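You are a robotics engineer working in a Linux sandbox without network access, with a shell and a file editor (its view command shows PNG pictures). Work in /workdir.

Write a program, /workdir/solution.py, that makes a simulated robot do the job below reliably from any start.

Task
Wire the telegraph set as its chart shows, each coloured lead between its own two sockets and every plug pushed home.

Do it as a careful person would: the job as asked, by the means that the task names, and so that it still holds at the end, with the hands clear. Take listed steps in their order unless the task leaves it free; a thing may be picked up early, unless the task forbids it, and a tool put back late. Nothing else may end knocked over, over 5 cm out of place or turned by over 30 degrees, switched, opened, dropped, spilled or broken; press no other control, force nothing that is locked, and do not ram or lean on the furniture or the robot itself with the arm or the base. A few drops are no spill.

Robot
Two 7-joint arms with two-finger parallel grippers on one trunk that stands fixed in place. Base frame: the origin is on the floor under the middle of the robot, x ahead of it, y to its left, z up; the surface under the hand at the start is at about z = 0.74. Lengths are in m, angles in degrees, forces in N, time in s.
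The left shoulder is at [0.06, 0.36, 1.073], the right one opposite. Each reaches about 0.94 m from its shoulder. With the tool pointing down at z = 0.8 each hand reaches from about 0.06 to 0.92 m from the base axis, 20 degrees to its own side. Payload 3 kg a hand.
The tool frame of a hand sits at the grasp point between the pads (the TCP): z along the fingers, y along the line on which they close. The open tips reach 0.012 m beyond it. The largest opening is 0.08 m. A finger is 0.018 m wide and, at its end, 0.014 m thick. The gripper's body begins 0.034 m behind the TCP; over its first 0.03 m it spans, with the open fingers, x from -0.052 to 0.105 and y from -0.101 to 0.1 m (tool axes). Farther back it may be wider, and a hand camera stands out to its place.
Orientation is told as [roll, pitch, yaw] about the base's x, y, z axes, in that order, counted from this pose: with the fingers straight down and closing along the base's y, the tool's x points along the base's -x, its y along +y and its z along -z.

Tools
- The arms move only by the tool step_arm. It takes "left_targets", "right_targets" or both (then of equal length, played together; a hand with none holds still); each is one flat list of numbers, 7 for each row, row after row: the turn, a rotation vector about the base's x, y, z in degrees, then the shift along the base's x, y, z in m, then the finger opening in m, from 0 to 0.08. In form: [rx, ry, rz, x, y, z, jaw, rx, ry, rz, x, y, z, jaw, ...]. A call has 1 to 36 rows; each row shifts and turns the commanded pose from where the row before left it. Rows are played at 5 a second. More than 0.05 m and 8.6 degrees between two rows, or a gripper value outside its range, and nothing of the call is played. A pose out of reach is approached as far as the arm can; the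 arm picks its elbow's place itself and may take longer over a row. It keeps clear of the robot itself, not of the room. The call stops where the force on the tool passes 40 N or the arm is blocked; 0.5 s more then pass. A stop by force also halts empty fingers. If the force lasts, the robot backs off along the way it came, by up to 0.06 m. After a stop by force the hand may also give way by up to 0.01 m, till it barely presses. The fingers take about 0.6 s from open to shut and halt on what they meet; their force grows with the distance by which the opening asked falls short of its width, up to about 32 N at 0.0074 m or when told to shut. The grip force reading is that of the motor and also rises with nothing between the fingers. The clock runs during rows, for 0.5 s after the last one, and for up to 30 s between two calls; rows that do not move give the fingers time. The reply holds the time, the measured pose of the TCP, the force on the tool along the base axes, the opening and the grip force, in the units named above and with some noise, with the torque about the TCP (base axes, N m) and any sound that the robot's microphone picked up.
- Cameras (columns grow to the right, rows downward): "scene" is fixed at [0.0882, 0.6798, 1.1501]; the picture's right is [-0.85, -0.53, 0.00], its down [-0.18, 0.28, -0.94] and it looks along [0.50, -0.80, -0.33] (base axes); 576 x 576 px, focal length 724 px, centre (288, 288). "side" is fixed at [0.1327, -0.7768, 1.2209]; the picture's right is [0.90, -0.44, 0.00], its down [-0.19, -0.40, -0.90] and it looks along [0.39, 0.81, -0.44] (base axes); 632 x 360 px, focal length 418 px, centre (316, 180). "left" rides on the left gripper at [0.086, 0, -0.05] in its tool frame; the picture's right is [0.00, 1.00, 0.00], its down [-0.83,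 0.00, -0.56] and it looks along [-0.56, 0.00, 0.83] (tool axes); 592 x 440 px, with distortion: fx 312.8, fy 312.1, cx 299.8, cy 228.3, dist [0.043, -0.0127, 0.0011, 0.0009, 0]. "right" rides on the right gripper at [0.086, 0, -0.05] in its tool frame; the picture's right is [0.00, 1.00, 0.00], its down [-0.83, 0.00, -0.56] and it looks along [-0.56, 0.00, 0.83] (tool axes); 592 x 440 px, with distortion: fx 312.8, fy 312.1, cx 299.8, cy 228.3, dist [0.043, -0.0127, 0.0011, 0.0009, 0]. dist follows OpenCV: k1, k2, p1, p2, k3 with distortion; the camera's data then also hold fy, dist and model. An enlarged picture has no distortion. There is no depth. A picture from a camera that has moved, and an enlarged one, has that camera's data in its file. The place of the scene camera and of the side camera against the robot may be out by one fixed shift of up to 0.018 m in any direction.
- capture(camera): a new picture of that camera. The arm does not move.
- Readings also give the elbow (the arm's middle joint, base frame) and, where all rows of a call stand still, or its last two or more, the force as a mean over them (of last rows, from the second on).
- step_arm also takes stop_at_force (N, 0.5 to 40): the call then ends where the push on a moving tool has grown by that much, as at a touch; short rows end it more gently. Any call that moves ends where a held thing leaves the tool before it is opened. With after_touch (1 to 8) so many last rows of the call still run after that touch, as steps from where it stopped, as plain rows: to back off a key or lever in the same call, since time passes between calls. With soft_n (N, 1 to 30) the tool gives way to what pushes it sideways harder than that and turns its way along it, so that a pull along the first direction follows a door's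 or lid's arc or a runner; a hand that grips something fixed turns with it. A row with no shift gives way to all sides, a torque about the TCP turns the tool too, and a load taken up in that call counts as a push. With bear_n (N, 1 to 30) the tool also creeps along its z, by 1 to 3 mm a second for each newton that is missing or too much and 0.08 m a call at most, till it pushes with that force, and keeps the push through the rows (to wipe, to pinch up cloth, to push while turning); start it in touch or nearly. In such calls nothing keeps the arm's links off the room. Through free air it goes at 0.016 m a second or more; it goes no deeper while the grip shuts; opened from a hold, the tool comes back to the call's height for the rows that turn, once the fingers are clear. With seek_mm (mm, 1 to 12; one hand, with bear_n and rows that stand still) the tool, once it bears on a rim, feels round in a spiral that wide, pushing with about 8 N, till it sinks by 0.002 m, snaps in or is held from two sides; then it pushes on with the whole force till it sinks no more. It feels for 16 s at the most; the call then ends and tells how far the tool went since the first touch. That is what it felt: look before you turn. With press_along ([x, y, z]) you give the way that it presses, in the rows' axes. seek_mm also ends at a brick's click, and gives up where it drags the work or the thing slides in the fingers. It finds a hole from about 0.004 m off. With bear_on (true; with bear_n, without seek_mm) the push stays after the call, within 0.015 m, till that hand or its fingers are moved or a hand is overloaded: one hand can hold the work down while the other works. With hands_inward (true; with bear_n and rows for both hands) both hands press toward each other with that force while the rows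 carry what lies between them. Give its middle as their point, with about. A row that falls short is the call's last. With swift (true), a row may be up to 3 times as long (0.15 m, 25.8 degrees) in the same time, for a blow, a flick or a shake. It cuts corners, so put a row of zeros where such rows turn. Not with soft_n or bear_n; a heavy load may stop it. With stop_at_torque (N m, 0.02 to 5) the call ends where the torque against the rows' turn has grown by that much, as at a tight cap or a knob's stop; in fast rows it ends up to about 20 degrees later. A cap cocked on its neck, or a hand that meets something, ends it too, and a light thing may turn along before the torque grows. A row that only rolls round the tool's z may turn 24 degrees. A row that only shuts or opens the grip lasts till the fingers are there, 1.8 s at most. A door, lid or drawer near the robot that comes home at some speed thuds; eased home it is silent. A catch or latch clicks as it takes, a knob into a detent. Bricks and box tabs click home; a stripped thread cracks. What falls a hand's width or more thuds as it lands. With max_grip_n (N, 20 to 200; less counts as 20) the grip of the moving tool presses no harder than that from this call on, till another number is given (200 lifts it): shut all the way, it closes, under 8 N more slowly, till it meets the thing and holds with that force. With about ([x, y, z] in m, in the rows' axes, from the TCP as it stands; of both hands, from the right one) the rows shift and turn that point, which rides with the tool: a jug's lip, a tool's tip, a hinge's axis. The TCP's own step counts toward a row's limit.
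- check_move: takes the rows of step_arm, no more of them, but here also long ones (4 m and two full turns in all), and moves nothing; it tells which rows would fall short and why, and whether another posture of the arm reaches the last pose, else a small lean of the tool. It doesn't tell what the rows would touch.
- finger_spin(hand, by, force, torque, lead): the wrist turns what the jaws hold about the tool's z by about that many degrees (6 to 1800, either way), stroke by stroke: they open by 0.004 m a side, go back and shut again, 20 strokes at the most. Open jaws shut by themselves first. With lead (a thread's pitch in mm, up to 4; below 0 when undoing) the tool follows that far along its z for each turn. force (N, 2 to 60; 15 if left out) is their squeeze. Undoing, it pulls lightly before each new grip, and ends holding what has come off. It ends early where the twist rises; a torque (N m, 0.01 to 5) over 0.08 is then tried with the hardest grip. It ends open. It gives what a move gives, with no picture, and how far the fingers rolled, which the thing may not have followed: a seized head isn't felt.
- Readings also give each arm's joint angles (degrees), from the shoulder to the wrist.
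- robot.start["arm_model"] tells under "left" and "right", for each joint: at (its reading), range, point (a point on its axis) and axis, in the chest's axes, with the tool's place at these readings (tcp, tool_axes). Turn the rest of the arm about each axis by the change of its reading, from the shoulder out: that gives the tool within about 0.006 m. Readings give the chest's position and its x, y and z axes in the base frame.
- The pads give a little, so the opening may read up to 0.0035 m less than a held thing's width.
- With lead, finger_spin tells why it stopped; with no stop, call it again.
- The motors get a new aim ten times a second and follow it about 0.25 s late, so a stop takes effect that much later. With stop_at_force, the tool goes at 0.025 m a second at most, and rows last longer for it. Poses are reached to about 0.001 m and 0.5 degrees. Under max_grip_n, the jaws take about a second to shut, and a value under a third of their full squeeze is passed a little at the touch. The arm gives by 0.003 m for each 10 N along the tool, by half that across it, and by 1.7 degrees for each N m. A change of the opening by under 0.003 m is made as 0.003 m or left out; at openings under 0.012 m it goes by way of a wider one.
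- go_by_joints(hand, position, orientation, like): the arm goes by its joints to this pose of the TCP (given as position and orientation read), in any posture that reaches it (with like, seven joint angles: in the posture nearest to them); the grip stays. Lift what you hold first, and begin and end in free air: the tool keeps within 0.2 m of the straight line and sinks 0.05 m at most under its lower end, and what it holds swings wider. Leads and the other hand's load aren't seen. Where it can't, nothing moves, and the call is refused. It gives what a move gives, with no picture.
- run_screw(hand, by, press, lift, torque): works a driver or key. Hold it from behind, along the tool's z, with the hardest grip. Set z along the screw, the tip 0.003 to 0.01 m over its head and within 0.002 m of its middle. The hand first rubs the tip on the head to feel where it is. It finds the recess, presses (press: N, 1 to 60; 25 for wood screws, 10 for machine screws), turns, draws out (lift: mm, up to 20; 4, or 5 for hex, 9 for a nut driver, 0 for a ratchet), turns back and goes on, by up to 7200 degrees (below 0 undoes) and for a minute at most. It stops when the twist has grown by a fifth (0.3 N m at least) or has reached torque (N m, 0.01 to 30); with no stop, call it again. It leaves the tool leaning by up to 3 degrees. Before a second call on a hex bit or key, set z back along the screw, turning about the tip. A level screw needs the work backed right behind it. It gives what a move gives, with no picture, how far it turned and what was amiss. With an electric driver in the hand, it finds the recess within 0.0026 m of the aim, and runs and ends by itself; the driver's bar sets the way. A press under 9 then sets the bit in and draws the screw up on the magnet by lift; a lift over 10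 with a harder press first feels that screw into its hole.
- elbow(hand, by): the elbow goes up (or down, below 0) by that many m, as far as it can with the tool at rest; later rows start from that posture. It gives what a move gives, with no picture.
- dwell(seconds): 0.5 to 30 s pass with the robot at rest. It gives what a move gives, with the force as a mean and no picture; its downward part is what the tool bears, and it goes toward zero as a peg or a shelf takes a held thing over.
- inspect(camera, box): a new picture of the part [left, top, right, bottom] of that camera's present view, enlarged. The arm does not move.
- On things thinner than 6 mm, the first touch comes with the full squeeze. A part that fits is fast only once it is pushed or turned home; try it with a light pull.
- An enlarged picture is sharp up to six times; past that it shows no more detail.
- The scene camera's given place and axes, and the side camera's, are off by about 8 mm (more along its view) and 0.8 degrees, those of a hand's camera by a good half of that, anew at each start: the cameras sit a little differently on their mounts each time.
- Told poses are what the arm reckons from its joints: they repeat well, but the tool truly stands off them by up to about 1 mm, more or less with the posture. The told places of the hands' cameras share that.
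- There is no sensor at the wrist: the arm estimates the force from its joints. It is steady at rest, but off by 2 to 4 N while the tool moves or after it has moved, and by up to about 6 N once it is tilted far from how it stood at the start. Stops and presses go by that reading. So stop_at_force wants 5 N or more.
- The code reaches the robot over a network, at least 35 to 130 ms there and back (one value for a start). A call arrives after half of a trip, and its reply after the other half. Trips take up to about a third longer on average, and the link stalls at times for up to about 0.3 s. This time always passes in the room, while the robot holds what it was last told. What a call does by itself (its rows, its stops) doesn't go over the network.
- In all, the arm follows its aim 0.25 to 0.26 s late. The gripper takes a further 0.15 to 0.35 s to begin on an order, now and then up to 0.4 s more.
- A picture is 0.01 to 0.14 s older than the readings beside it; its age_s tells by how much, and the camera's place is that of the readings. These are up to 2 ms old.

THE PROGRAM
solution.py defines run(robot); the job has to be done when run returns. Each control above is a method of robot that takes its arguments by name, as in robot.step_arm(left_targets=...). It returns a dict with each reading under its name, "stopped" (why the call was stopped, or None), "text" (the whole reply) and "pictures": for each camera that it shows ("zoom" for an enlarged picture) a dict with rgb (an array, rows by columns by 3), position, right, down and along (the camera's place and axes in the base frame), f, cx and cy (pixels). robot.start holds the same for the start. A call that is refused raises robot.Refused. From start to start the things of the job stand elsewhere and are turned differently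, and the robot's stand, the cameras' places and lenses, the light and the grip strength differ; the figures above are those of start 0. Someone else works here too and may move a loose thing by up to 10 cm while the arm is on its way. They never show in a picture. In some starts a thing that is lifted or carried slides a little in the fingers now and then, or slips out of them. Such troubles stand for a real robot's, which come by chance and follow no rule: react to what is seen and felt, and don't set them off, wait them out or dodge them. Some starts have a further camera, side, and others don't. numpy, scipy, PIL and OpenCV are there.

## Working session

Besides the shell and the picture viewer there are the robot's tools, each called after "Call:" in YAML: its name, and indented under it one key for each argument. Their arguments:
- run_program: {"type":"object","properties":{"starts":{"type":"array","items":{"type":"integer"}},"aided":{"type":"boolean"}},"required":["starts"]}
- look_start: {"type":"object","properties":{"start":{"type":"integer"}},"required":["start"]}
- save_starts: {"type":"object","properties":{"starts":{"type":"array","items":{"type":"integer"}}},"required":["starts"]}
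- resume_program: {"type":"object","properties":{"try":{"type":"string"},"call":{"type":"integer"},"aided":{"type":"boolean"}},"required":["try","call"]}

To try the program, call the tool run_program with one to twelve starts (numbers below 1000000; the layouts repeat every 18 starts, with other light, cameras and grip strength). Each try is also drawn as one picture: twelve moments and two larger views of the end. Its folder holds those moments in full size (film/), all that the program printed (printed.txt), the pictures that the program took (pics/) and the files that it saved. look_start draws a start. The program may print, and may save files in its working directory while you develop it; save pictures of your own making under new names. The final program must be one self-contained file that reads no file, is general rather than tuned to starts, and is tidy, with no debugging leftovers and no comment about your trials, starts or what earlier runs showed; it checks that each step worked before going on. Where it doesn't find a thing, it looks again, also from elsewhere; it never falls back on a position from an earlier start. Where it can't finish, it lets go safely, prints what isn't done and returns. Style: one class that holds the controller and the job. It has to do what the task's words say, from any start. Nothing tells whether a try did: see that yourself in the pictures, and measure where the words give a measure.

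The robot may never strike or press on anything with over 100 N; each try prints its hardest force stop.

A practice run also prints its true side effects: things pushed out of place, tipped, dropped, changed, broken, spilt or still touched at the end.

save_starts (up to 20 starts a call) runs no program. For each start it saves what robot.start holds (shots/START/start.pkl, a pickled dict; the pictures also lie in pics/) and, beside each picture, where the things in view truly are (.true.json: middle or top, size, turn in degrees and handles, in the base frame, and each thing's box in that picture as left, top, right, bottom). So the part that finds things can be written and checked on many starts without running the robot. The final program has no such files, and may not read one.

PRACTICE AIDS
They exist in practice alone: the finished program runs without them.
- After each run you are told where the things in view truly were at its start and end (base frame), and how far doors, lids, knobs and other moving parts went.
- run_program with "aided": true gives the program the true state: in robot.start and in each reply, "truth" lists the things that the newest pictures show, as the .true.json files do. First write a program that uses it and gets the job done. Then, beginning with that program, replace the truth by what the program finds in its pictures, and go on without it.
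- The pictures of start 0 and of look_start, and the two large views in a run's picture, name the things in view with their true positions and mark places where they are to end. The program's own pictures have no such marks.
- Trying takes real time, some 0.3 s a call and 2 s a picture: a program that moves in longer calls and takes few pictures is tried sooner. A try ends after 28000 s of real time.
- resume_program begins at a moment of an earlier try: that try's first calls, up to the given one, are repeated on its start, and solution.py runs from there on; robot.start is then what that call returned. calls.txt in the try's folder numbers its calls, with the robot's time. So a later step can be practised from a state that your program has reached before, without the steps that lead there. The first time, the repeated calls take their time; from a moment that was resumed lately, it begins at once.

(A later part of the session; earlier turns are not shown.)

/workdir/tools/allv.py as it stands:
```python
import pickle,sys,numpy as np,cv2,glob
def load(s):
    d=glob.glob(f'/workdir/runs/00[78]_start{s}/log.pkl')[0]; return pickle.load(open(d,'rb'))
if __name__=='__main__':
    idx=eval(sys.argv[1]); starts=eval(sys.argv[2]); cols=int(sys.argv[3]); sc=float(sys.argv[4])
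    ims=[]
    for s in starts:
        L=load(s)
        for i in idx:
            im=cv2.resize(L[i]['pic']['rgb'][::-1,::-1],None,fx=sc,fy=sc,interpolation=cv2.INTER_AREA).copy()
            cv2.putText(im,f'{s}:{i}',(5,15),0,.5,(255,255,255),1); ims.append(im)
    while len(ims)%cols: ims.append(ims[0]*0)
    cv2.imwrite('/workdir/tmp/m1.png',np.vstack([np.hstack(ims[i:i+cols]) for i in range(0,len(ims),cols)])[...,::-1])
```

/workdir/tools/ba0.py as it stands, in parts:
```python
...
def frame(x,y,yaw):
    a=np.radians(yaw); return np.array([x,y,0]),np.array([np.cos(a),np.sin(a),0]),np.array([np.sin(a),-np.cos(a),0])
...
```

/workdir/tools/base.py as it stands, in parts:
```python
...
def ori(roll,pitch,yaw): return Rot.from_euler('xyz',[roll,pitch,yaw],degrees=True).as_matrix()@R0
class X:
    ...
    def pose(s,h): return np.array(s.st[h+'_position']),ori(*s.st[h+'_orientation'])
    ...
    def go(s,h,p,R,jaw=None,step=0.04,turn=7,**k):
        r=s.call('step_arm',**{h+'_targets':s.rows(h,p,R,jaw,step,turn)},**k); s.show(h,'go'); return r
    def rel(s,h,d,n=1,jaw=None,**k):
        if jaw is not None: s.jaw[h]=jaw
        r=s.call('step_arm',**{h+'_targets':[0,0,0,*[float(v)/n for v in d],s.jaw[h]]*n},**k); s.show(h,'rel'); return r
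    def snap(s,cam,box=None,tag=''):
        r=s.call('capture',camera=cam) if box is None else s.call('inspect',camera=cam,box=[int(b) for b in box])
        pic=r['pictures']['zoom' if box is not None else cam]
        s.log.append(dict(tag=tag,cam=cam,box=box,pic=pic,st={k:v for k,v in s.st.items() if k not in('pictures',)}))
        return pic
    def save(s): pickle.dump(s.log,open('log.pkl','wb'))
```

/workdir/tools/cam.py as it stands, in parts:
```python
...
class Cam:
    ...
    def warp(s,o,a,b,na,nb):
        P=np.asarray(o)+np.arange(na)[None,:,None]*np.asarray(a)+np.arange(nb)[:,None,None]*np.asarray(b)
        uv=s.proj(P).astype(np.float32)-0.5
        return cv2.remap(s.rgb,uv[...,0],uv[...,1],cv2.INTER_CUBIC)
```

```bash
cd /workdir && cat runs/010_start10/cm.txt | cut -c1-1200; python3 - <<'E'
import pickle
L=pickle.load(open('runs/010_start10/log.pkl','rb'))
for l in L[:2]: print(l['st']['text'][:900]); print()
E
python3 - <<'E'
import pickle
s=pickle.load(open('/workdir/shots/10/start.pkl','rb'))
import json; print(json.dumps(s['arm_model']['left'])[:1800]); print([k for k in s])
E
```

```text
{'stopped': None, 'text': 'left hand would fall short: row 1 (row 1: the arm would meet the other arm; short by 0.317 m and 45.0 degrees; no clear posture reaches the last pose from here)', 'left hand would fall short': 'row 1 (row 1: the arm would meet the other arm; short by 0.317 m and 45.0 degrees; no clear posture reaches the last pose from here)', 'truth': [{'name': 'red lead', 'centre': [0.713, 0.076, 0.743], 'corners': [[0.754, 0.287, 0.747], [0.754, 0.287, 0.747], [0.67, -0.134, 0.747], [0.67, -0.134, 0.747]], 'top_z': 0.747}, {'name': 'red plug', 'centre': [0.759, 0.31, 0.747], 'size': [0.014, 0.014, 0.05], 'yaw': -11.0, 'tilt': 90, 'foot_top_z': [0.739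, 0.755]}, {'name': 'red plug', 'centre': [0.666, -0.157, 0.747], 'size': [0.014, 0.014, 0.05], 'yaw': 170.0, 'tilt': 90, 'foot_top_z': [0.74, 0.754]}, {'name': 'yellow lead', 'centre': [0.515, -0.031, 0.743], 'corners': [[0.526, -0.245, 0.747], [0.506, 0.184, 0.747], [0.506, 0.184, 0.747], [0.526, -0.245, 0.747]], 'top_z': 0.747}, {'name': 'yellow plug', 'centre': [0.505, 0.207, 0.747], 'size': [0.014, 0.014, 0.05], 'yaw': 3.0, 'tilt': 90, 'foot_top_z': [0.739, 0.755]}, {'name': 'yellow plug', 'centre': [0.527, -0.268, 0.7
{'stopped': None, 'text': 'every row is in reach', 'every row is in reach': '', 'truth': [{'name': 'red lead', 'centre': [0.713, 0.076, 0.743], 'corners': [[0.754, 0.287, 0.747], [0.754, 0.287, 0.747], [0.67, -0.134, 0.747], [0.67, -0.134, 0.747]], 'top_z': 0.747}, {'name': 'red plug', 'centre': [0.759, 0.31, 0.747], 'size': [0.014, 0.014, 0.05], 'yaw': -11.0, 'tilt': 90, 'foot_top_z': [0.739, 0.755]}, {'name': 'red plug', 'centre': [0.666, -0.157, 0.747], 'size': [0.014, 0.014, 0.05], 'yaw': 170.0, 'tilt': 90, 'foot_top_z': [0.74, 0.754]}, {'name': 'yellow lead', 'centre': [0.515, -0.031, 0.743], 'corners': [[0.526, -0.245, 0.747], [0.506, 0.184, 0.747], [0.506, 0.184, 0.747], [0.526, -0.245, 0.747]], 'top_z': 0.747}, {'name': 'yellow plug', 'centre': [0.505, 0.207, 0.747], 'size': [0.014, 0.014, 0.05], 'yaw': 3.0, 'tilt': 90, 'foot_top_z': [0.739, 0.755]}, {'name': 'yellow plug', 'centre': [0.527, -0.268, 0.747], 'size': [0.014, 0.014, 0.05], 'yaw': -177.0, 'tilt': 90, 'foot_top_z': [0.739, 0.755]}, {'name': 'blue lead', 'centre': [0.586, -0.123, 0.743], 'corners': [[0.586, -0.338, 0.747], [0.583, 0.092, 0.747], [0.583, 0.092, 0.747], [0.586, -0.338, 0.747]], 'top_z': 0.747}, {'n
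{'stopped': None, 'text': 'left hand would fall short: row 1, 2 (row 1: joint 7 at its end (1 is at the shoulder); short by 0.04 m and 23.0 degrees; another posture of the arm reaches the last pose)', 'left hand would fall short': 'row 1, 2 (row 1: joint 7 at its end (1 is at the shoulder); short by 0.04 m and 23.0 degrees; another posture of the arm reaches the last pose)', 'truth': [{'name': 'red lead', 'centre': [0.713, 0.076, 0.743], 'corners': [[0.754, 0.287, 0.747], [0.754, 0.287, 0.747], [0.67, -0.134, 0.747], [0.67, -0.134, 0.747]], 'top_z': 0.747}, {'name': 'red plug', 'centre': [0.759, 0.31, 0.747], 'size': [0.014, 0.014, 0.05], 'yaw': -11.0, 'tilt': 90, 'foot_top_z': [0.739, 0.755]}, {'name': 'red plug', 'centre': [0.666, -0.157, 0.747], 'size': [0.014, 0.014, 0.05], 'yaw': 170.0, 'tilt': 90, 'foot_top_z': [0.74, 0.754]}, {'name': 'yellow lead', 'centre': [0.515, -0.031, 0.743], 'corners': [[0.526, -0.245, 0.747], [0.506, 0.184, 0.747], [0.506, 0.184, 0.747], [0.526, -0.245, 0.747]], 'top_z': 0.747}, {'name': 'yellow plug', 'centre': [0.505, 0.207, 0.747], 'size': [0.014, 0.014, 0.05], 'yaw': 3.0, 'tilt': 90, 'foot_top_z': [0.739, 0.755]}, {'name': 'yellow plug', 'centre
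{'stopped': None, 'text': 'every row is in reach', 'every row is in reach': '', 'truth': [{'name': 'red lead', 'centre': [0.713, 0.076, 0.743], 'corners': [[0.754, 0.287, 0.747], [0.754, 0.287, 0.747], [0.67, -0.134, 0.747], [0.67, -0.134, 0.747]], 'top_z': 0.747}, {'name': 'red plug', 'centre': [0.759, 0.31, 0.747], 'size': [0.014, 0.014, 0.05], 'yaw': -11.0, 'tilt': 90, 'foot_top_z': [0.739, 0.755]}, {'name': 'red plug', 'centre': [0.666, -0.157, 0.747], 'size': [0.014, 0.014, 0.05], 'yaw': 170.0, 'tilt': 90, 'foot_top_z': [0.74, 0.754]}, {'name': 'yellow lead', 'centre': [0.515, -0.031, 0.743], 'corners': [[0.526, -0.245, 0.747], [0.506, 0.184, 0.747], [0.506, 0.184, 0.747], [0.526, -0.245, 0.747]], 'top_z': 0.747}, {'name': 'yellow plug', 'centre': [0.505, 0.207, 0.747], 'size': [0.014, 0.014, 0.05], 'yaw': 3.0, 'tilt': 90, 'foot_top_z': [0.739, 0.755]}, {'name': 'yellow plug', 'centre': [0.527, -0.268, 0.747], 'size': [0.014, 0.014, 0.05], 'yaw': -177.0, 'tilt': 90, 'foot_top_z': [0.739, 0.755]}, {'name': 'blue lead', 'centre': [0.586, -0.123, 0.743], 'corners': [[0.586, -0.338, 0.747], [0.583, 0.092, 0.747], [0.583, 0.092, 0.747], [0.586, -0.338, 0.747]], 'top_z': 0.747}, {'n
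time: 14.7
left_position: [0.6577, 0.285, 0.7751]
left_orientation: [0.3, -5.2, 133.9]
left_ft_force: [1.8, -1.3, -2.3]
left_torque: [0.2, 0.24, 0.02]
left_opening: 0.0127
left_finger_force: 36.2
left_joint angles: [44.8, 47.2, -38.2, 108.6, 37.8, 42.8, 118.7]
left_elbow: [0.2923, 0.2019, 1.24]
left hand out of reach, approached as far as the arm can: row 5 (row 5: the arm would meet the other arm; short by 0.009 m and 5.0 degrees)
right_position: [0.5495, 0.0196, 1.0505]
right_orientation: [-0.1, -0.1, 19.7]
right_ft_force: [0.1, 0.1, -0.1]
right_torque: [-0.11, 0.0, 0.01]
right_opening: 0.0799
right_finger_force: 0.1
right_joint angles: [20.3, 14.0, 19.1, 104.2, -5.2, 62.7, 21.5]
right_elbow: [0.1929, -0.282, 1.3609]
left joints allow a turn about the tool's z of: [360.0, 0.0]
chest position: [-0.0001, -0.0, 1.0732]
chest axes: [[1.0, 0.0, 0.0001], [0.0, 1.0, 0.0001], [-0.0001, -0.0001

time: 18.6
left_position: [0.6505, 0.2825, 0.7747]
left_orientation: [0.3, -5.2, 133.8]
left_ft_force: [1.8, 0.4, -1.2]
left_torque: [0.0, 0.22, 0.07]
left_opening: 0.0127
left_finger_force: 36.0
left_joint angles: [45.6, 46.4, -38.2, 110.2, 37.8, 42.0, 118.7]
left_elbow: [0.2877, 0.2, 1.2439]
left hand out of reach, approached as far as the arm can: row 1 (row 1: the arm would meet the other arm; short by 0.004 m and 0.0 degrees)
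right_position: [0.5496, 0.02, 1.0503]
right_orientation: [-0.1, 0.0, 19.8]
right_ft_force: [0.0, 0.2, -0.4]
right_torque: [-0.11, -0.01, 0.0]
right_opening: 0.0799
right_finger_force: 0.1
right_joint angles: [20.3, 14.0, 19.1, 104.1, -5.2, 62.7, 21.5]
right_elbow: [0.1929, -0.282, 1.3609]
left joints allow a turn about the tool's z of: [360.0, 0.0]
chest position: [-0.0, 0.0001, 1.0732]
chest axes: [[1.0, 0.0, 0.0], [0.0, 1.0, 0.0], [0.0, 0.0, 1.0]]

{"at": [24.35, -4.18, 4.79, 126.77, 0.44, 57.38, 29.02], "range": [[-164.0, 164.0], [-99.0, 99.0], [-164.0, 164.0], [6.0, 174.0], [-164.0, 164.0], [-33.0, 179.0], [-209.0, 119.0]], "point": [[0.06, 0.36, 0.0], [0.06, 0.36, 0.0], [0.039, 0.3695, 0.3152], [0.1109, 0.3294, 0.3211], [0.4327, 0.1511, 0.1837], [0.4327, 0.1511, 0.1837], [0.5098, 0.1085, 0.0767]], "axis": [[0.0, 0.0, -1.0], [0.4123, 0.9111, 0.0], [0.0663, -0.03, -0.9973], [0.4867, 0.8736, 0.0061], [-0.7375, 0.4071, 0.5389], [0.483, 0.8756, -0.0004], [0.0, 0.0005, 1.0]], "slides": [false, false, false, false, false, false, false], "tcp": [0.5098, 0.1085, -0.0233], "tool_axes": [[-1.0, -0.0024, 0.0], [-0.0024, 1.0, -0.0005], [0.0, -0.0005, -1.0]]}
['stopped', 'text', 'time', 'left_position', 'left_orientation', 'left_ft_force', 'left_torque', 'left_opening', 'left_finger_force', 'left_joint angles', 'left_elbow', 'right_position', 'right_orientation', 'right_ft_force', 'right_torque', 'right_opening', 'right_finger_force', 'right_joint angles', 'right_elbow', 'chest position', 'chest axes', 'pictures', 'arm_model']
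```

```bash
cd /workdir && cat > tools/e8.py <<'E'
def run(robot):
    x=X(robot); h='left'; out=[]
    def show(h,tag=''):
        if tag=='go' and not x.st['stopped']: return
        out.append('%s F%.0f%s%s'%(np.round(np.array(x.st[h+'_position'][:2])*1000).astype(int),np.linalg.norm(x.st[h+'_ft_force']),'!' if x.st['stopped'] else '',''.join(l for l in x.last['text'].split('\n') if l.startswith('heard'))))
    x.show=show
    pl=max([q for q in robot.start['truth'] if q['name']=='red plug'],key=lambda q:q['centre'][1])
    c=np.array(pl['centre']); psi=pl['yaw']+90; d=np.array([np.cos(np.radians(psi)),np.sin(np.radians(psi)),0])
    x.go('right',[0.45,-0.3,1.0],ori(0,0,0))
    if c[0]<0.7:
        f=open('cm.txt','w'); print(robot.start['arm_model']['right']['range'],file=f)
        def chk(h,p,psi,tilt=12):
            p0,R=x.pose(h); hov=np.array(p)+[0,0,.15]
            rows=[0,0,psi,*(hov-p0),0.08, *Rot.from_matrix(ori(0,-tilt,psi)@ori(0,0,psi).T).as_rotvec(degrees=True),0,0,-0.15,0.08]
            return robot.check_move(**{h+'_targets':[float(v) for v in rows]})['text']
        x.go('left',[0.45,0.25,1.0],ori(0,0,0))
        for X_ in (0.32,0.5,0.68):
            for y in (-0.05,0.1,0.25,0.4):
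                for psi in (60,75,90,105,120,135,150,165):
                    t=chk('left',[X_,y,0.756],psi)
                    if not t.startswith('every'): break
                print('left',X_,y,psi,t[28:110],file=f)
        x.go('left',[0.45,0.36,1.0],ori(0,0,0))
        for X_ in (0.32,0.5,0.68):
            for y in (0.05,-0.2,-0.45):
                for psi in (-60,-90,-120,-150,-179):
                    t=chk('right',[X_,y,0.756],psi)
                    if not t.startswith('every'): break
                print('right',X_,y,psi,t[28:110],file=f)
        x.go('right',[0.45,-0.6,1.0],ori(0,0,0))
        for X_ in (0.55,0.62,0.7):
            for y in (-0.1,-0.15,-0.2,-0.25,-0.3,-0.35):
                t=chk('left',[X_,y,0.782],0)
                if not t.startswith('every'): break
            print('left insert',X_,y,t[28:110],file=f)
        for X_ in (0.36,0.33,0.3,0.27,0.24,0.2):
            print('back',X_,chk('left',[X_,0.21,0.98],60,12)[:110],file=f)
        return
    R=ori(0,-5,psi)
    g=c-d*0.002; g[2]=0.754
    x.go(h,g+[0,0,0.2],R,jaw=0.03); x.go(h,g+[0,0,0.03],R);
    x.go(h,g,R,stop_at_force=10); x.rel(h,[0,0,0],2,jaw=0.0); x.rel(h,[0,0,0.02],1)
    x.go(h,g+[-0.06,0,0.02],ori(0,-5,psi+15))
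    x.go(h,g+[-0.11,-0.03,0.02],ori(0,-5,psi+30))
    x.snap('scene')
    pull=np.array([-0.93,-0.37,0])
    for i in range(20):
        x.rel(h,pull*0.012,3,stop_at_force=15)
        if i%4==3: x.snap('scene')
        if np.linalg.norm(x.st[h+'_ft_force'])>27: break
    x.snap('scene'); x.rel(h,[0,0,-0.018],2);x.rel(h,[0,0,0],2,jaw=0.03); x.rel(h,[0,0,0.15],4); x.snap('scene')
    print(*out); x.save()
E
cat tools/base.py tools/e8.py > solution.py
```

```text
(no output)
```

Call:
run_program:
  starts: [10,1]
  aided: true

```text
start 10: the program ran to its end; ended at 44 s after 39 calls; force stops 0; side effects: none; picture: runs/011_start10/film.png
truly, at the start (base frame, m): red lead middle [0.713, 0.076, 0.743]; red plug middle [0.759, 0.31, 0.747], turned -11.0 degrees; red plug middle [0.666, -0.157, 0.747], turned 170.0 degrees; yellow lead middle [0.515, -0.031, 0.743]; yellow plug middle [0.505, 0.207, 0.747], turned 3.0 degrees; yellow plug middle [0.527, -0.268, 0.747], turned -177.0 degrees; blue lead middle [0.586, -0.123, 0.743]; blue plug middle [0.582, 0.115, 0.747], turned 0.0 degrees; blue plug middle [0.586, -0.361, 0.747], turned -180.0 degrees; green lead middle [0.491, -0.123, 0.743]; green plug middle [0.474, 0.115, 0.747], turned 4.0 degrees; green plug middle [0.506, -0.36, 0.747], turned -176.0 degrees; knurled nut middle [0.505, 0.37, 0.747], turned -90.0 degrees; telegraph set middle [0.761, -0.076, 0.815], turned -90.0 degrees; swivel mirror middle [0.594, 0.415, 0.784], turned -75.0 degrees; new wheel middle [0.63, -0.535, 0.772], turned -90.0 degrees
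truly, at the end (base frame, m): red lead middle [0.58, 0.037, 0.743]; red plug middle [0.43, 0.189, 0.748], turned 32.0 degrees; red plug middle [0.635, -0.179, 0.748], turned -169.0 degrees; yellow lead middle [0.515, -0.031, 0.743]; yellow plug middle [0.505, 0.207, 0.747], turned 3.0 degrees; yellow plug middle [0.527, -0.268, 0.747], turned -177.0 degrees; blue lead middle [0.58, -0.124, 0.743]; blue plug middle [0.536, 0.106, 0.747], turned 20.0 degrees; blue plug middle [0.587, -0.361, 0.747], turned -180.0 degrees; green lead middle [0.491, -0.123, 0.743]; green plug middle [0.474, 0.115, 0.747], turned 4.0 degrees; green plug middle [0.506, -0.36, 0.747], turned -176.0 degrees; knurled nut middle [0.505, 0.37, 0.747], turned -90.0 degrees; swivel mirror middle [0.594, 0.415, 0.784], turned -75.0 degrees; brass column middle [0.5, 0.455, 0.757], turned -90.0 degrees; black eyepiece middle [0.65, 0.415, 0.77], turned -90.0 degrees
[759 308] F1 [758 306] F5 [638 276] F5 [628 269] F8 [618 264] F12 [608 259] F14 [597 256] F14 [586 251] F13 [576 246] F14 [564 242] F13 [553 238] F14 [542 233] F16 [531 229] F13 [520 224] F15 [509 220] F15 [497 216] F15 [487 211] F15 [476 207] F16 [465 202] F17 [453 198] F16 [443 193] F15 [431 189] F17 [430 189] F10 [433 189] F3 [428 191] F2

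start 1: the program ran to its end; ended at 20 s after 128 calls; force stops 0; side effects: none; picture: runs/011_start1/film.png
truly, at the start (base frame, m): red lead middle [0.509, 0.091, 0.743]; red plug middle [0.515, 0.329, 0.747], turned 0.0 degrees; red plug middle [0.499, -0.147, 0.747], turned 178.0 degrees; yellow lead middle [0.556, 0.099, 0.743]; yellow plug middle [0.565, 0.337, 0.747], turned -2.0 degrees; yellow plug middle [0.55, -0.139, 0.747], turned 178.0 degrees; blue lead middle [0.451, -0.082, 0.744]; blue plug middle [0.43, 0.152, 0.75], turned 13.0 degrees; blue plug middle [0.428, -0.318, 0.747], turned 168.0 degrees; green lead middle [0.409, 0.017, 0.743]; green plug middle [0.456, 0.25, 0.747], turned -12.0 degrees; green plug middle [0.359, -0.216, 0.747], turned 168.0 degrees; lens tube middle [0.605, 0.465, 0.8], turned -90.0 degrees; new wheel middle [0.53, -0.485, 0.772], turned -90.0 degrees; black eyepiece middle [0.55, 0.465, 0.77], turned -90.0 degrees; swivel mirror middle [0.494, 0.465, 0.784], turned -75.0 degrees
truly, at the end (base frame, m): red lead middle [0.509, 0.091, 0.743]; red plug middle [0.515, 0.329, 0.747], turned 0.0 degrees; red plug middle [0.499, -0.147, 0.747], turned 178.0 degrees; yellow lead middle [0.556, 0.099, 0.743]; yellow plug middle [0.565, 0.337, 0.747], turned -2.0 degrees; yellow plug middle [0.55, -0.139, 0.747], turned 178.0 degrees; blue lead middle [0.451, -0.082, 0.744]; blue plug middle [0.43, 0.152, 0.75], turned 13.0 degrees; blue plug middle [0.428, -0.318, 0.747], turned 168.0 degrees; green lead middle [0.409, 0.017, 0.743]; green plug middle [0.456, 0.25, 0.747], turned -12.0 degrees; green plug middle [0.359, -0.216, 0.747], turned 168.0 degrees; thumb nut middle [0.555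, -0.614, 0.82], turned -90.0 degrees; clock bridge middle [0.555, -0.695, 0.817], turned -90.0 degrees; swivel mirror middle [0.494, 0.465, 0.784], turned -75.0 degrees; spring barrel middle [0.555, -0.657, 0.786], turned -90.0 degrees
```

```bash
cd /workdir && cat runs/011_start1/cm.txt
```

```text
[[-164.0, 164.0], [-99.0, 99.0], [-164.0, 164.0], [6.0, 174.0], [-164.0, 164.0], [-33.0, 179.0], [-209.0, 119.0]]
left 0.32 -0.05 120 row 1, 2 (row 1: joint 7 at its end (1 is at the shoulder); short by 0.023 m and 8
left 0.32 0.1 135 row 1, 2 (row 1: joint 2, 7 at its end (1 is at the shoulder); short by 0.011 m an
left 0.32 0.25 150 row 2 (row 2: the arm would meet the robot's body; short by 0.146 m and 12.0 degre
left 0.32 0.4 60 row 2 (row 2: joint 4 at its end (1 is at the shoulder); short by 0.119 m and 10.0
left 0.5 -0.05 120 row 1, 2 (row 1: joint 7 at its end (1 is at the shoulder); short by 0.004 m and 1
left 0.5 0.1 135 row 2 (row 2: joint 2, 7 at its end (1 is at the shoulder); short by 0.063 m and 5
left 0.5 0.25 165 row 1, 2 (row 1: joint 2, 7 at its end (1 is at the shoulder); short by 0.006 m an
left 0.5 0.4 165 
left 0.68 -0.05 105 row 2 (row 2: joint 2, 7 at its end (1 is at the shoulder); short by 0.01 m and 1.
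left 0.68 0.1 135 row 1, 2 (row 1: joint 7 at its end (1 is at the shoulder); short by 0.004 m and 2
left 0.68 0.25 150 row 2 (row 2: joint 2, 7 at its end (1 is at the shoulder); short by 0.12 m and 10
left 0.68 0.4 165 row 2 (row 2: joint 2, 7 at its end (1 is at the shoulder); short by 0.141 m and 1
right 0.32 0.05 -120  row 1, 2 (row 1: joint 7 at its end (1 is at the shoulder); short by 0.025 m and 
right 0.32 -0.2 -150  row 1, 2 (row 1: joint 7 at its end (1 is at the shoulder); short by 0.01 m and 8
right 0.32 -0.45 -179 
right 0.5 0.05 -120  row 1, 2 (row 1: joint 7 at its end (1 is at the shoulder); short by 0.004 m and 
right 0.5 -0.2 -150  row 2 (row 2: joint 2, 7 at its end (1 is at the shoulder); short by 0.14 m and 1
right 0.5 -0.45 -179  row 2 (row 2: joint 2, 7 at its end (1 is at the shoulder); short by 0.02 m and 2
right 0.68 0.05 -120  row 1, 2 (row 1: joint 7 at its end (1 is at the shoulder); short by 0.015 m and 
right 0.68 -0.2 -150  row 1, 2 (row 1: joint 7 at its end (1 is at the shoulder); short by 0.009 m and 
right 0.68 -0.45 -179  row 1, 2 (row 1: joint 7 at its end (1 is at the shoulder); short by 0.017 m and 
left insert 0.55 -0.3 row 1, 2 (row 1: the arm is stretched; short by 0.02 m and 0.0 degrees; another po
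left insert 0.62 -0.25 row 1, 2 (row 1: the arm is stretched; short by 0.027 m and 0.0 degrees; another p
left insert 0.7 -0.15 row 1 (row 1: the arm is stretched; short by 0.016 m and 0.0 degrees; another post
back 0.36 every row is in reach
back 0.33 every row is in reach
back 0.3 every row is in reach
back 0.27 every row is in reach
back 0.24 every row is in reach
back 0.2 left hand would fall short: row 2 (row 2: joint 2, 4 at its end (1 is at the shoulder); short by 0.013 m and 1
```

```bash
cd /workdir && cat > tools/seg0.py <<'E'
import sys; sys.path.insert(0,'/workdir/tools')
from allv import *; from cam import *
P=np.array([[1.15,.2],[.1,-1.4],[-1.05,-.28],[-.75,1.13]])
PAL=np.array([[255,0,0],[255,255,0],[0,255,0],[0,80,255]])
def seg(rgb):
    f=cv2.GaussianBlur(rgb.astype(np.float32),(0,0),0.6)+4
    q=np.log(f[...,[0,2]]/f[...,[1]]); ok=rgb.max(2)>0; q-=np.median(q[ok],0)
    s=q@P.T/(P**2).sum(1); off=np.abs(q@(P[:,::-1]*[1,-1]).T)/(P**2).sum(1)
    sc=s-off*0.7
    return sc,ok,q
ims=[]
for s,i in eval(sys.argv[1]):
    L=load(s); k=1/1000
    w=Cam(L[i]['pic']).warp([0.72,0.55 if i==2 else 0.15,0.745],[0,-k,0],[-k,0,0],700,390)
    sc,ok,q=seg(w); m=sc.max(2); lab=sc.argmax(2)
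    o=(PAL[lab]*np.clip(m,0,1)[...,None]).astype(np.uint8); o[(m>0.2)&(m<0.3)]=120; o[~ok]=0
    ims.append(np.hstack([w,o]))
cv2.imwrite('/workdir/tmp/m1.png',np.vstack(ims)[...,::-1])
E
python3 tools/seg0.py '[(2,2),(6,2),(12,3),(14,3)]'
```

```text
(no output)
```

View /workdir/tmp/m1.png

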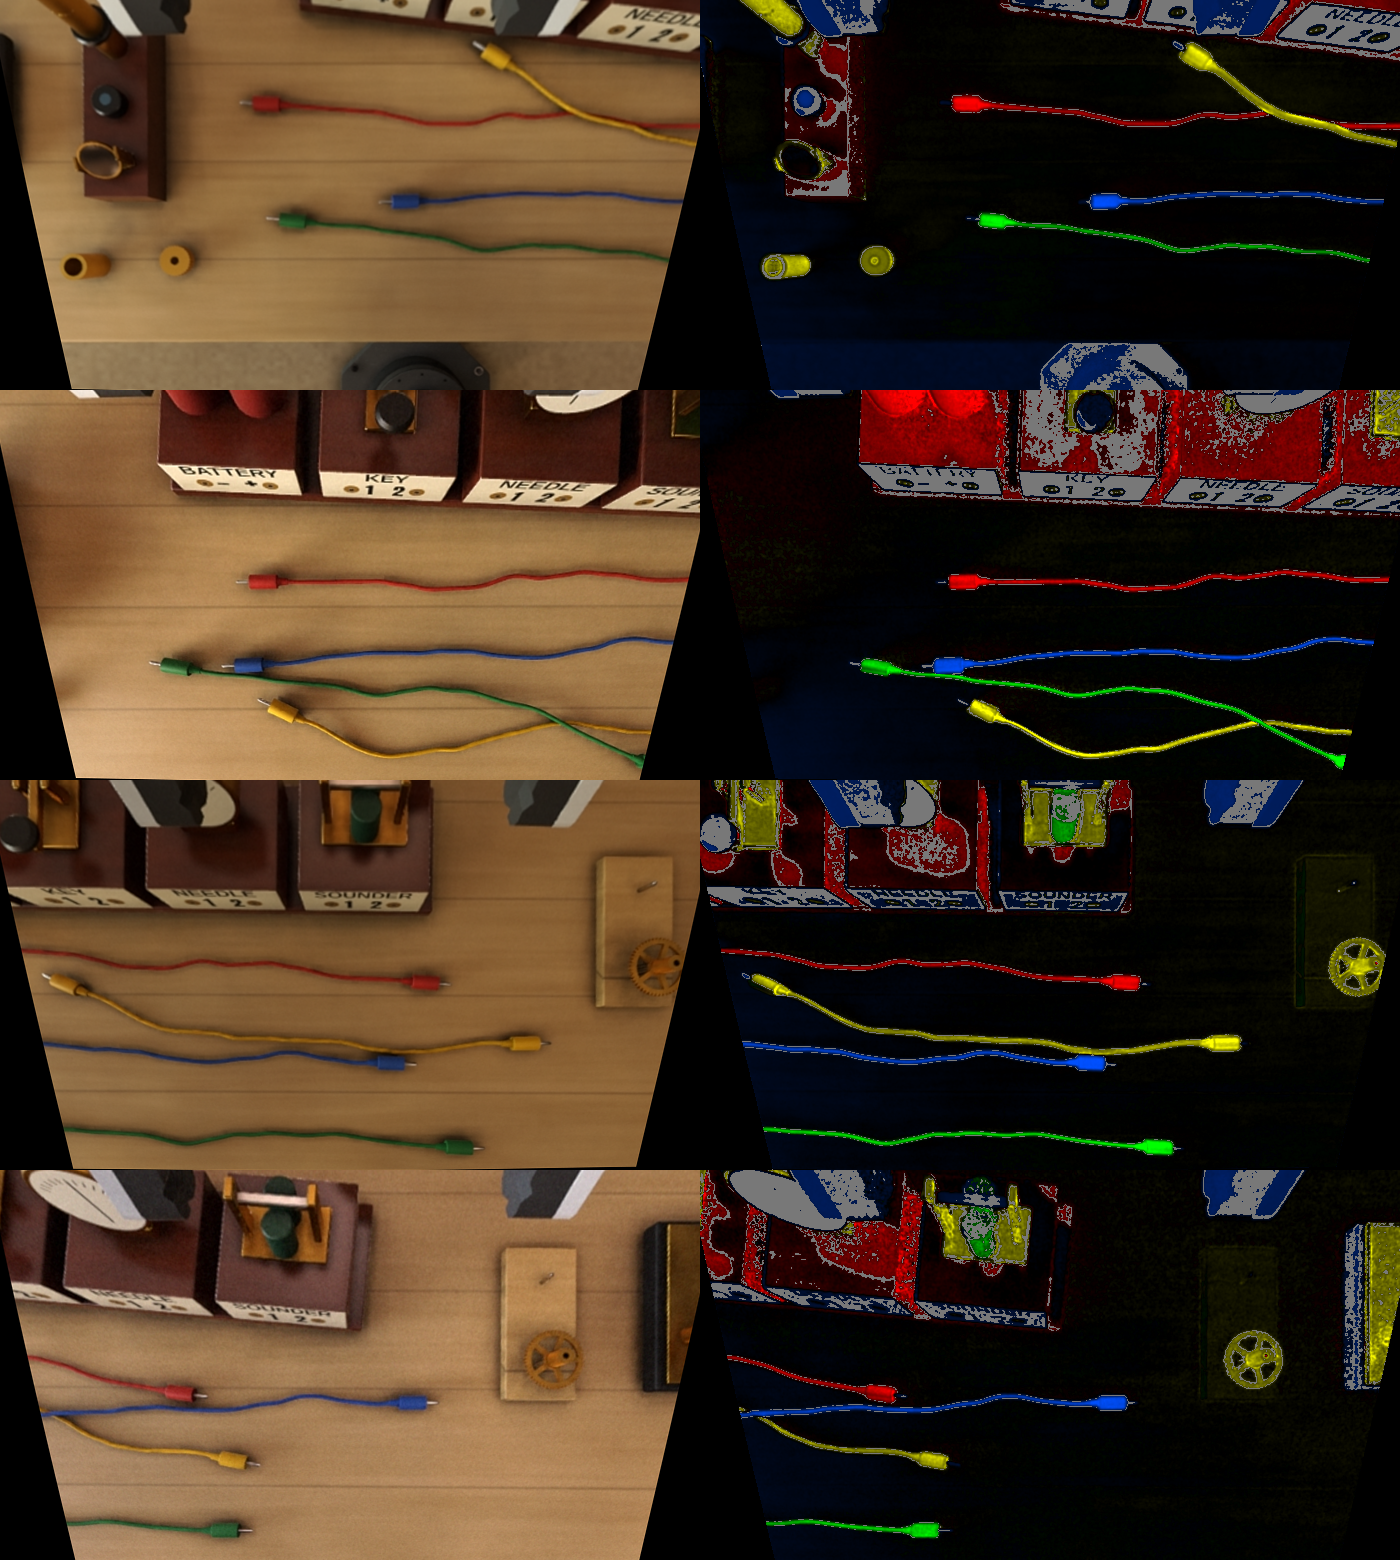

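```bash
cd /workdir && df -h . | tail -1 && mkdir -p src && cat > src/a_head.py <<'E'
"""Wires the telegraph set as its chart shows.

The robot finds the set and calibrates both hand cameras on its sockets, reads the chart, and then
works lead by lead: it maps the table, frees plugs that cannot be gripped where they lie, lifts a
lead by both plugs and pushes them home.  It looks again after every step and goes on from what it
sees.  Lengths are in m, angles in degrees, forces in N.
"""

from collections import namedtuple
from itertools import combinations, product
from types import SimpleNamespace

import cv2
import numpy as np
from scipy.optimize import least_squares, minimize
from scipy.sparse import coo_matrix
from scipy.sparse.csgraph import dijkstra
from scipy.spatial.transform import Rotation

SIDE = {"left": 1, "right": -1}
OTHER = {"left": "right", "right": "left"}
UP = np.array([0.0, 0.0, 1.0])

# The leads' colours, and their log(R/G), log(B/G) less that of the wooden table.
COLOURS = ("red", "yellow", "green", "blue")
CHROMA = np.array([[1.15, 0.2], [0.1, -1.4], [-1.05, -0.28], [-0.75, 1.13]])
COLOUR_FLOOR = np.array([0.3, 0.25, 0.3, 0.48])

# The set.  Its frame lies in the middle of the row of sockets: x into the set, y to the left.
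SOCKET_NAMES = ("BATTERY -", "BATTERY +", "KEY 1", "KEY 2", "NEEDLE 1", "NEEDLE 2", "SOUNDER 1", "SOUNDER 2")
BOX_PITCH = 0.130
SOCKET_Y = np.array([(1.5 - k // 2) * BOX_PITCH + (0.5 - k % 2) * 0.058 for k in range(8)])
SOCKET_HEIGHT = 0.034
SET_DEPTH, SET_HALF_WIDTH = 0.125, 0.265

# A lead.
PIN, BARREL, SLEEVE = 0.014, 0.026, 0.010
BARREL_RADIUS = 0.007
CABLE = 0.43

# The hand.
TILT = 12.0            # forward lean with a plug, which keeps the gripper's body off the set's top
OPENING = 0.026
GRIP_BEHIND = 0.005    # of the TCP behind the middle of the barrel
TIP_DROP = 0.0136      # of the fingertips below the TCP
SAFE_HEIGHT = 0.18     # of the TCP above the table, clear of everything that stands on it

CELL = 0.001           # of the table maps

Pose = namedtuple("Pose", "place yaw tilt")
Plug = namedtuple("Plug", "place yaw match")
Grip = namedtuple("Grip", "cost hand pose")


# ---------------------------------------------------------------------------------- geometry

def heading(yaw):
    return np.array([np.cos(np.radians(yaw)), np.sin(np.radians(yaw)), 0.0])


def yaw_of(vector):
    return np.degrees(np.arctan2(vector[1], vector[0]))


def wrap(angle):
    return (angle + 180.0) % 360.0 - 180.0


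def turn_of(pose):
    """Turn of a hand, whose frame has x ahead, y to the left and z up while the fingers point down."""
    return Rotation.from_euler("yz", [-pose.tilt, pose.yaw], degrees=True)


def shifted(pose, by):
    return pose._replace(place=pose.place + by)


def grid(*axes):
    return np.array(list(product(*axes)), float)


def spread(place, yaw, offsets):
    """Level offsets (ahead, to the left) from a place with a heading, as points."""
    return place + offsets[:, :1] * heading(yaw) + offsets[:, 1:] * heading(yaw + 90)


def set_points(set_pose, points):
    """Points of the set's frame in the base frame; set_pose is x, y, z, yaw and the slope of the row."""
    return set_pose[:3] + Rotation.from_euler("xz", set_pose[[4, 3]], degrees=True).apply(points)


def socket_places(set_pose):
    return set_points(set_pose, np.outer(SOCKET_Y, [0, 1, 0]))


# What the gripper covers as seen from above, relative to the TCP.
FINGERS = grid(np.arange(-0.010, 0.0111, 0.003), np.arange(-0.028, 0.0281, 0.004))
CAMERA = grid(np.arange(-0.125, -0.04, 0.01), [-0.022, 0.0, 0.022])
BODY = np.vstack([grid([-0.04, -0.01, 0.018], np.linspace(-0.101, 0.101, 15)), grid([0.043], [-0.017, 0.017]), CAMERA])


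# ---------------------------------------------------------------------------------- pictures

def camera_axes(picture):
    left, _, right = np.linalg.svd(np.array([picture["right"], picture["down"], picture["along"]], float))
    return left @ right


def remounted(view, mount):
    """The view with a correction of its camera's mount: a shift and a turn in the hand's frame."""
    centre = view.told_centre + view.hand_turn @ mount[:3]
    axes = Rotation.from_rotvec(view.hand_turn @ mount[3:]).apply(view.told_axes)
    return SimpleNamespace(**{**vars(view), "centre": centre, "axes": axes})


def project(view, points):
    pixels = (points - view.centre) @ (view.lens @ view.axes).T
    return pixels[..., :2] / pixels[..., 2:]


def rectify(view, image, corner, across, down, size):
    """The image of a view on a plane grid with the given corner and steps."""
    homography = view.lens @ view.axes @ np.column_stack([across, down, corner - view.centre])
    return cv2.warpPerspective(image, homography, size, flags=cv2.INTER_LINEAR | cv2.WARP_INVERSE_MAP)


def silhouette(view, points):
    """Mask of the convex body with these corners."""
    mask = np.zeros(view.rgb.shape[:2], np.uint8)
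    cv2.fillConvexPoly(mask, cv2.convexHull(project(view, points).round().astype(np.int32)), 1)
    return mask


def disc(diameter):
    return cv2.getStructuringElement(cv2.MORPH_ELLIPSE, (diameter, diameter))


def chroma_of(rgb):
    smooth = cv2.GaussianBlur(rgb.astype(np.float32), (0, 0), 0.6) + 4
    return np.log(smooth[..., [0, 2]] / smooth[..., [1]])


def colour_scores(rgb, table_chroma):
    """For each lead colour, how far a pixel's chroma lies on the way from the table's (0) to it (1)."""
    chroma = chroma_of(rgb) - table_chroma
    scale = (CHROMA ** 2).sum(1)
    along, aside = chroma @ CHROMA.T / scale, chroma @ (CHROMA[:, ::-1] * [1, -1]).T / scale
    return (along - 0.7 * np.abs(aside)).astype(np.float32)


def colour_labels(scores):
    """Index of the lead colour that each pixel has, or -1."""
    excess = scores - COLOUR_FLOOR
    return np.where(excess.max(-1) > 0, excess.argmax(-1), -1)


def peak(response):
    """Height and place (column, row) of the maximum; a maximum on the border has no height."""
    _, height, _, (col, row) = cv2.minMaxLoc(response)
    if not (0 < col < response.shape[1] - 1 and 0 < row < response.shape[0] - 1):
        return 0.0, np.array([col, row], float)
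    lines = response[row, col - 1:col + 2], response[row - 1:row + 2, col]
    return height, np.array([col, row]) + [0.5 * (a - c) / (a - 2 * b + c - 1e-9) for a, b, c in lines]


# ---------------------------------------------------------------------------------- the set and its chart

def search_set(view, socket_z):
    """Best match of the four light panels in a view, and the set's pose for it."""
    step = 0.004
    y, z = np.meshgrid(np.arange(-0.272, 0.2721, step), np.arange(0.040, -0.0281, -step))
    across = np.clip((0.055 - np.abs(y % BOX_PITCH - BOX_PITCH / 2)) / step + 0.5, 0, 1) * (np.abs(y) < 2 * BOX_PITCH)
    panels = (across * np.clip((0.023 - np.abs(z - 0.0065)) / step + 0.5, 0, 1)).astype(np.float32)
    light = cv2.GaussianBlur(np.sqrt(view.rgb[..., 1].astype(np.float32)), (0, 0), 1.0)
    best = 0.0, None
    for yaw, x in product(np.arange(-36, 36.1, 2), np.arange(0.42, 0.92, 0.005)):
        left = heading(yaw + 90)
        corner = np.array([x, 0, socket_z + 0.040]) - 0.6 * left
        strip = rectify(view, light, corner, step * left, -step * UP, (301, len(panels)))
        response = cv2.matchTemplate(strip, panels, cv2.TM_CCOEFF_NORMED)[0]
        if response.max() > best[0]:
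            middle = corner + (response.argmax() * step + 0.272) * left
            best = response.max(), np.array([middle[0], middle[1], socket_z, yaw, 0.0])
    return best


def find_rings(view, set_pose, sockets, reach):
    """Pixels of the brass rings that show within reach of where these sockets are expected."""
    step, half = 0.00025, 36
    radius = np.hypot(*np.mgrid[-half:half + 1, -half:half + 1]) * step
    ring = np.where(radius < 0.002, -0.2, np.clip((radius - 0.007) / 0.0005 + 0.5, 0, 1)).astype(np.float32)
    light = view.rgb[..., 1:].astype(np.float32).sum(-1)
    margin = int(reach / step)
    size = 2 * (margin + half) + 1
    across, down = step * heading(set_pose[3] + 90), -step * UP
    found = {}
    for socket in sockets:
        place = socket_places(set_pose)[socket]
        patch = rectify(view, light, place - (margin + half) * (across + down), across, down, (size, size))
        match, (col, row) = peak(cv2.matchTemplate(patch, ring, cv2.TM_CCOEFF_NORMED))
        pixel = project(view, place + (col - margin) * across + (row - margin) * down)
        if match > 0.8 and np.all((pixel > 14) & (pixel < np.array(light.shape[::-1]) - 14)):
            found[socket] = pixel
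    return found


def chart_dots(view, table_chroma):
    """Round dots of the leads' colours on light paper, as rows of column, row, radius and colour."""
    labels = colour_labels(colour_scores(view.rgb, table_chroma) - [0.0, 0.08, 0.0, 0.1])
    light = view.rgb.min(-1)
    paper = (labels < 0) & (light > 0.55 * cv2.dilate(light, disc(25))) & (light > 45)
    around = np.array([heading(angle)[:2] for angle in range(0, 360, 10)])
    dots = []
    for colour in range(len(COLOURS)):
        depth = cv2.distanceTransform((labels == colour).astype(np.uint8), cv2.DIST_L2, cv2.DIST_MASK_PRECISE)
        tops = (depth >= cv2.dilate(depth, disc(15))) & (depth > 2.5)
        for centre in cv2.connectedComponentsWithStats(cv2.dilate(tops.astype(np.uint8), disc(5)))[3][1:]:
            radius = cv2.getRectSubPix(depth, (3, 3), tuple(centre)).max()
            cols, rows = (centre + around * (1.4 * radius + 2)).round().astype(int).T
            inside = (cols >= 0) & (cols < light.shape[1]) & (rows >= 0) & (rows < light.shape[0])
            if inside.all() and paper[rows, cols].mean() > 0.68:
                dots.append([*centre, radius, colour])
    return np.array(dots).reshape(-1, 4)


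def read_chart(view, table_chroma):
    """Colour of each socket, from the chart's row of eight dots, or None."""
    dots = chart_dots(view, table_chroma)
    for first, last in combinations(dots[np.argsort(-dots[:, 0])], 2):
        span = last[:2] - first[:2]
        offsets = dots[:, :2] - first[:2]
        along, aside = offsets @ span / (span @ span), offsets @ [span[1], -span[0]] / (span @ span)
        in_row = (np.abs(aside) < 0.015) & (np.abs(along - 0.5) < 0.51)
        if in_row.sum() != 8:
            continue
        colours = dots[in_row, 3][np.argsort(along[in_row])].astype(int)
        gaps = np.diff(np.sort(along[in_row]))
        if np.array_equal(np.bincount(colours), [2, 2, 2, 2]) and gaps.max() < 2.2 * gaps.min():
            return [int(colour) for colour in colours]
    return None
E
cat > tools/t_set.py <<'E'
import sys,time; sys.path[:0]=['/workdir/tools','/workdir/src']
from allv import load; from a_head import *
np.set_printoptions(precision=3,suppress=True,linewidth=200)
def mk(p,up=1):
    K=np.array([[p['f'],0,p['cx']-.5],[0,p.get('fy',p['f']),p['cy']-.5],[0,0,1]]); rgb=cv2.undistort(p['rgb'],K,np.array(p['dist']))
    if up>1: rgb=cv2.resize(rgb,None,fx=up,fy=up,interpolation=cv2.INTER_CUBIC)
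    return SimpleNamespace(rgb=rgb,lens=K,centre=np.array(p['position']),axes=camera_axes(p))
for s in range(18):
    L=load(s); tab=np.median(chroma_of(L[2]['pic']['rgb'][:300]).reshape(-1,2),0)
    v=mk(L[4]['pic']); t=time.time(); m,p=search_set(v,0.774); t=time.time()-t
    v2=mk(L[4]['pic'],2); d=chart_dots(v2,tab)
    print(s,'%.2f'%m,p,'%.1fs'%t,read_chart(v2,tab),len(d),read_chart(v,tab),[len(find_rings(mk(L[i]['pic']),p,range(8),0.022)) for i in (0,1,4)])
E
python3 tools/t_set.py
```

```text
/dev/vda        252G  1.8G   80G   3% /
0 0.37 [ 0.798 -0.133  0.774 12.     0.   ] 3.7s [2, 0, 0, 1, 2, 3, 1, 3] 21 [2, 0, 0, 1, 2, 3, 1, 3] [0, 0, 0]
1 0.70 [ 0.633  0.092  0.774 -2.     0.   ] 3.3s [2, 0, 0, 1, 2, 3, 1, 3] 19 [2, 0, 0, 1, 2, 3, 1, 3] [6, 5, 4]
2 0.72 [ 0.678 -0.012  0.774 -8.     0.   ] 3.2s [2, 0, 0, 1, 2, 3, 1, 3] 11 [2, 0, 0, 1, 2, 3, 1, 3] [7, 7, 8]
3 0.37 [0.625 0.076 0.774 0.    0.   ] 3.1s [2, 0, 0, 1, 2, 3, 1, 3] 14 [2, 0, 0, 1, 2, 3, 1, 3] [0, 0, 0]
4 0.70 [ 0.703 -0.076  0.774  2.     0.   ] 3.2s [2, 0, 0, 1, 2, 3, 1, 3] 10 None [6, 8, 7]
5 0.81 [ 0.672  0.024  0.774 -4.     0.   ] 3.7s [2, 0, 0, 1, 2, 3, 1, 3] 10 None [7, 6, 8]
6 0.43 [ 0.62  -0.02   0.774  0.     0.   ] 3.8s [2, 0, 0, 1, 2, 3, 1, 3] 17 [2, 0, 0, 1, 2, 3, 1, 3] [3, 3, 0]
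7 0.50 [0.625 0.036 0.774 0.    0.   ] 3.8s [2, 0, 0, 1, 2, 3, 1, 3] 15 [2, 0, 0, 1, 2, 3, 1, 3] [5, 6, 3]
8 0.73 [ 0.736  0.04   0.774 -8.     0.   ] 3.9s [2, 0, 0, 1, 2, 3, 1, 3] 14 [2, 0, 0, 1, 2, 3, 1, 3] [6, 6, 6]
9 0.60 [ 0.663 -0.075  0.774 10.     0.   ] 3.9s [2, 0, 0, 1, 2, 3, 1, 3] 13 [2, 0, 0, 1, 2, 3, 1, 3] [6, 8, 6]
10 0.72 [ 0.715 -0.072  0.774  0.     0.   ] 3.8s [2, 0, 0, 1, 2, 3, 1, 3] 14 None [6, 8, 8]
11 0.46 [0.625 0.092 0.774 0.    0.   ] 3.8s [2, 0, 0, 1, 2, 3, 1, 3] 13 [2, 0, 0, 1, 2, 3, 1, 3] [0, 0, 0]
12 0.43 [0.625 0.076 0.774 0.    0.   ] 3.8s [2, 0, 0, 1, 2, 3, 1, 3] 16 [2, 0, 0, 1, 2, 3, 1, 3] [0, 0, 0]
13 0.38 [0.625 0.104 0.774 0.    0.   ] 3.8s [2, 0, 0, 1, 2, 3, 1, 3] 15 [2, 0, 0, 1, 2, 3, 1, 3] [0, 0, 0]
14 0.39 [ 0.625 -0.004  0.774  0.     0.   ] 3.6s None 12 None [0, 0, 0]
15 0.41 [0.625 0.088 0.774 0.    0.   ] 3.6s [2, 0, 0, 1, 2, 3, 1, 3] 11 [2, 0, 0, 1, 2, 3, 1, 3] [0, 0, 0]
16 0.72 [ 0.687  0.044  0.774 -2.     0.   ] 3.6s [2, 0, 0, 1, 2, 3, 1, 3] 13 None [8, 6, 8]
17 0.59 [0.62  0.064 0.774 0.    0.   ] 3.5s [2, 0, 0, 1, 2, 3, 1, 3] 11 [2, 0, 0, 1, 2, 3, 1, 3] [5, 4, 0]
```

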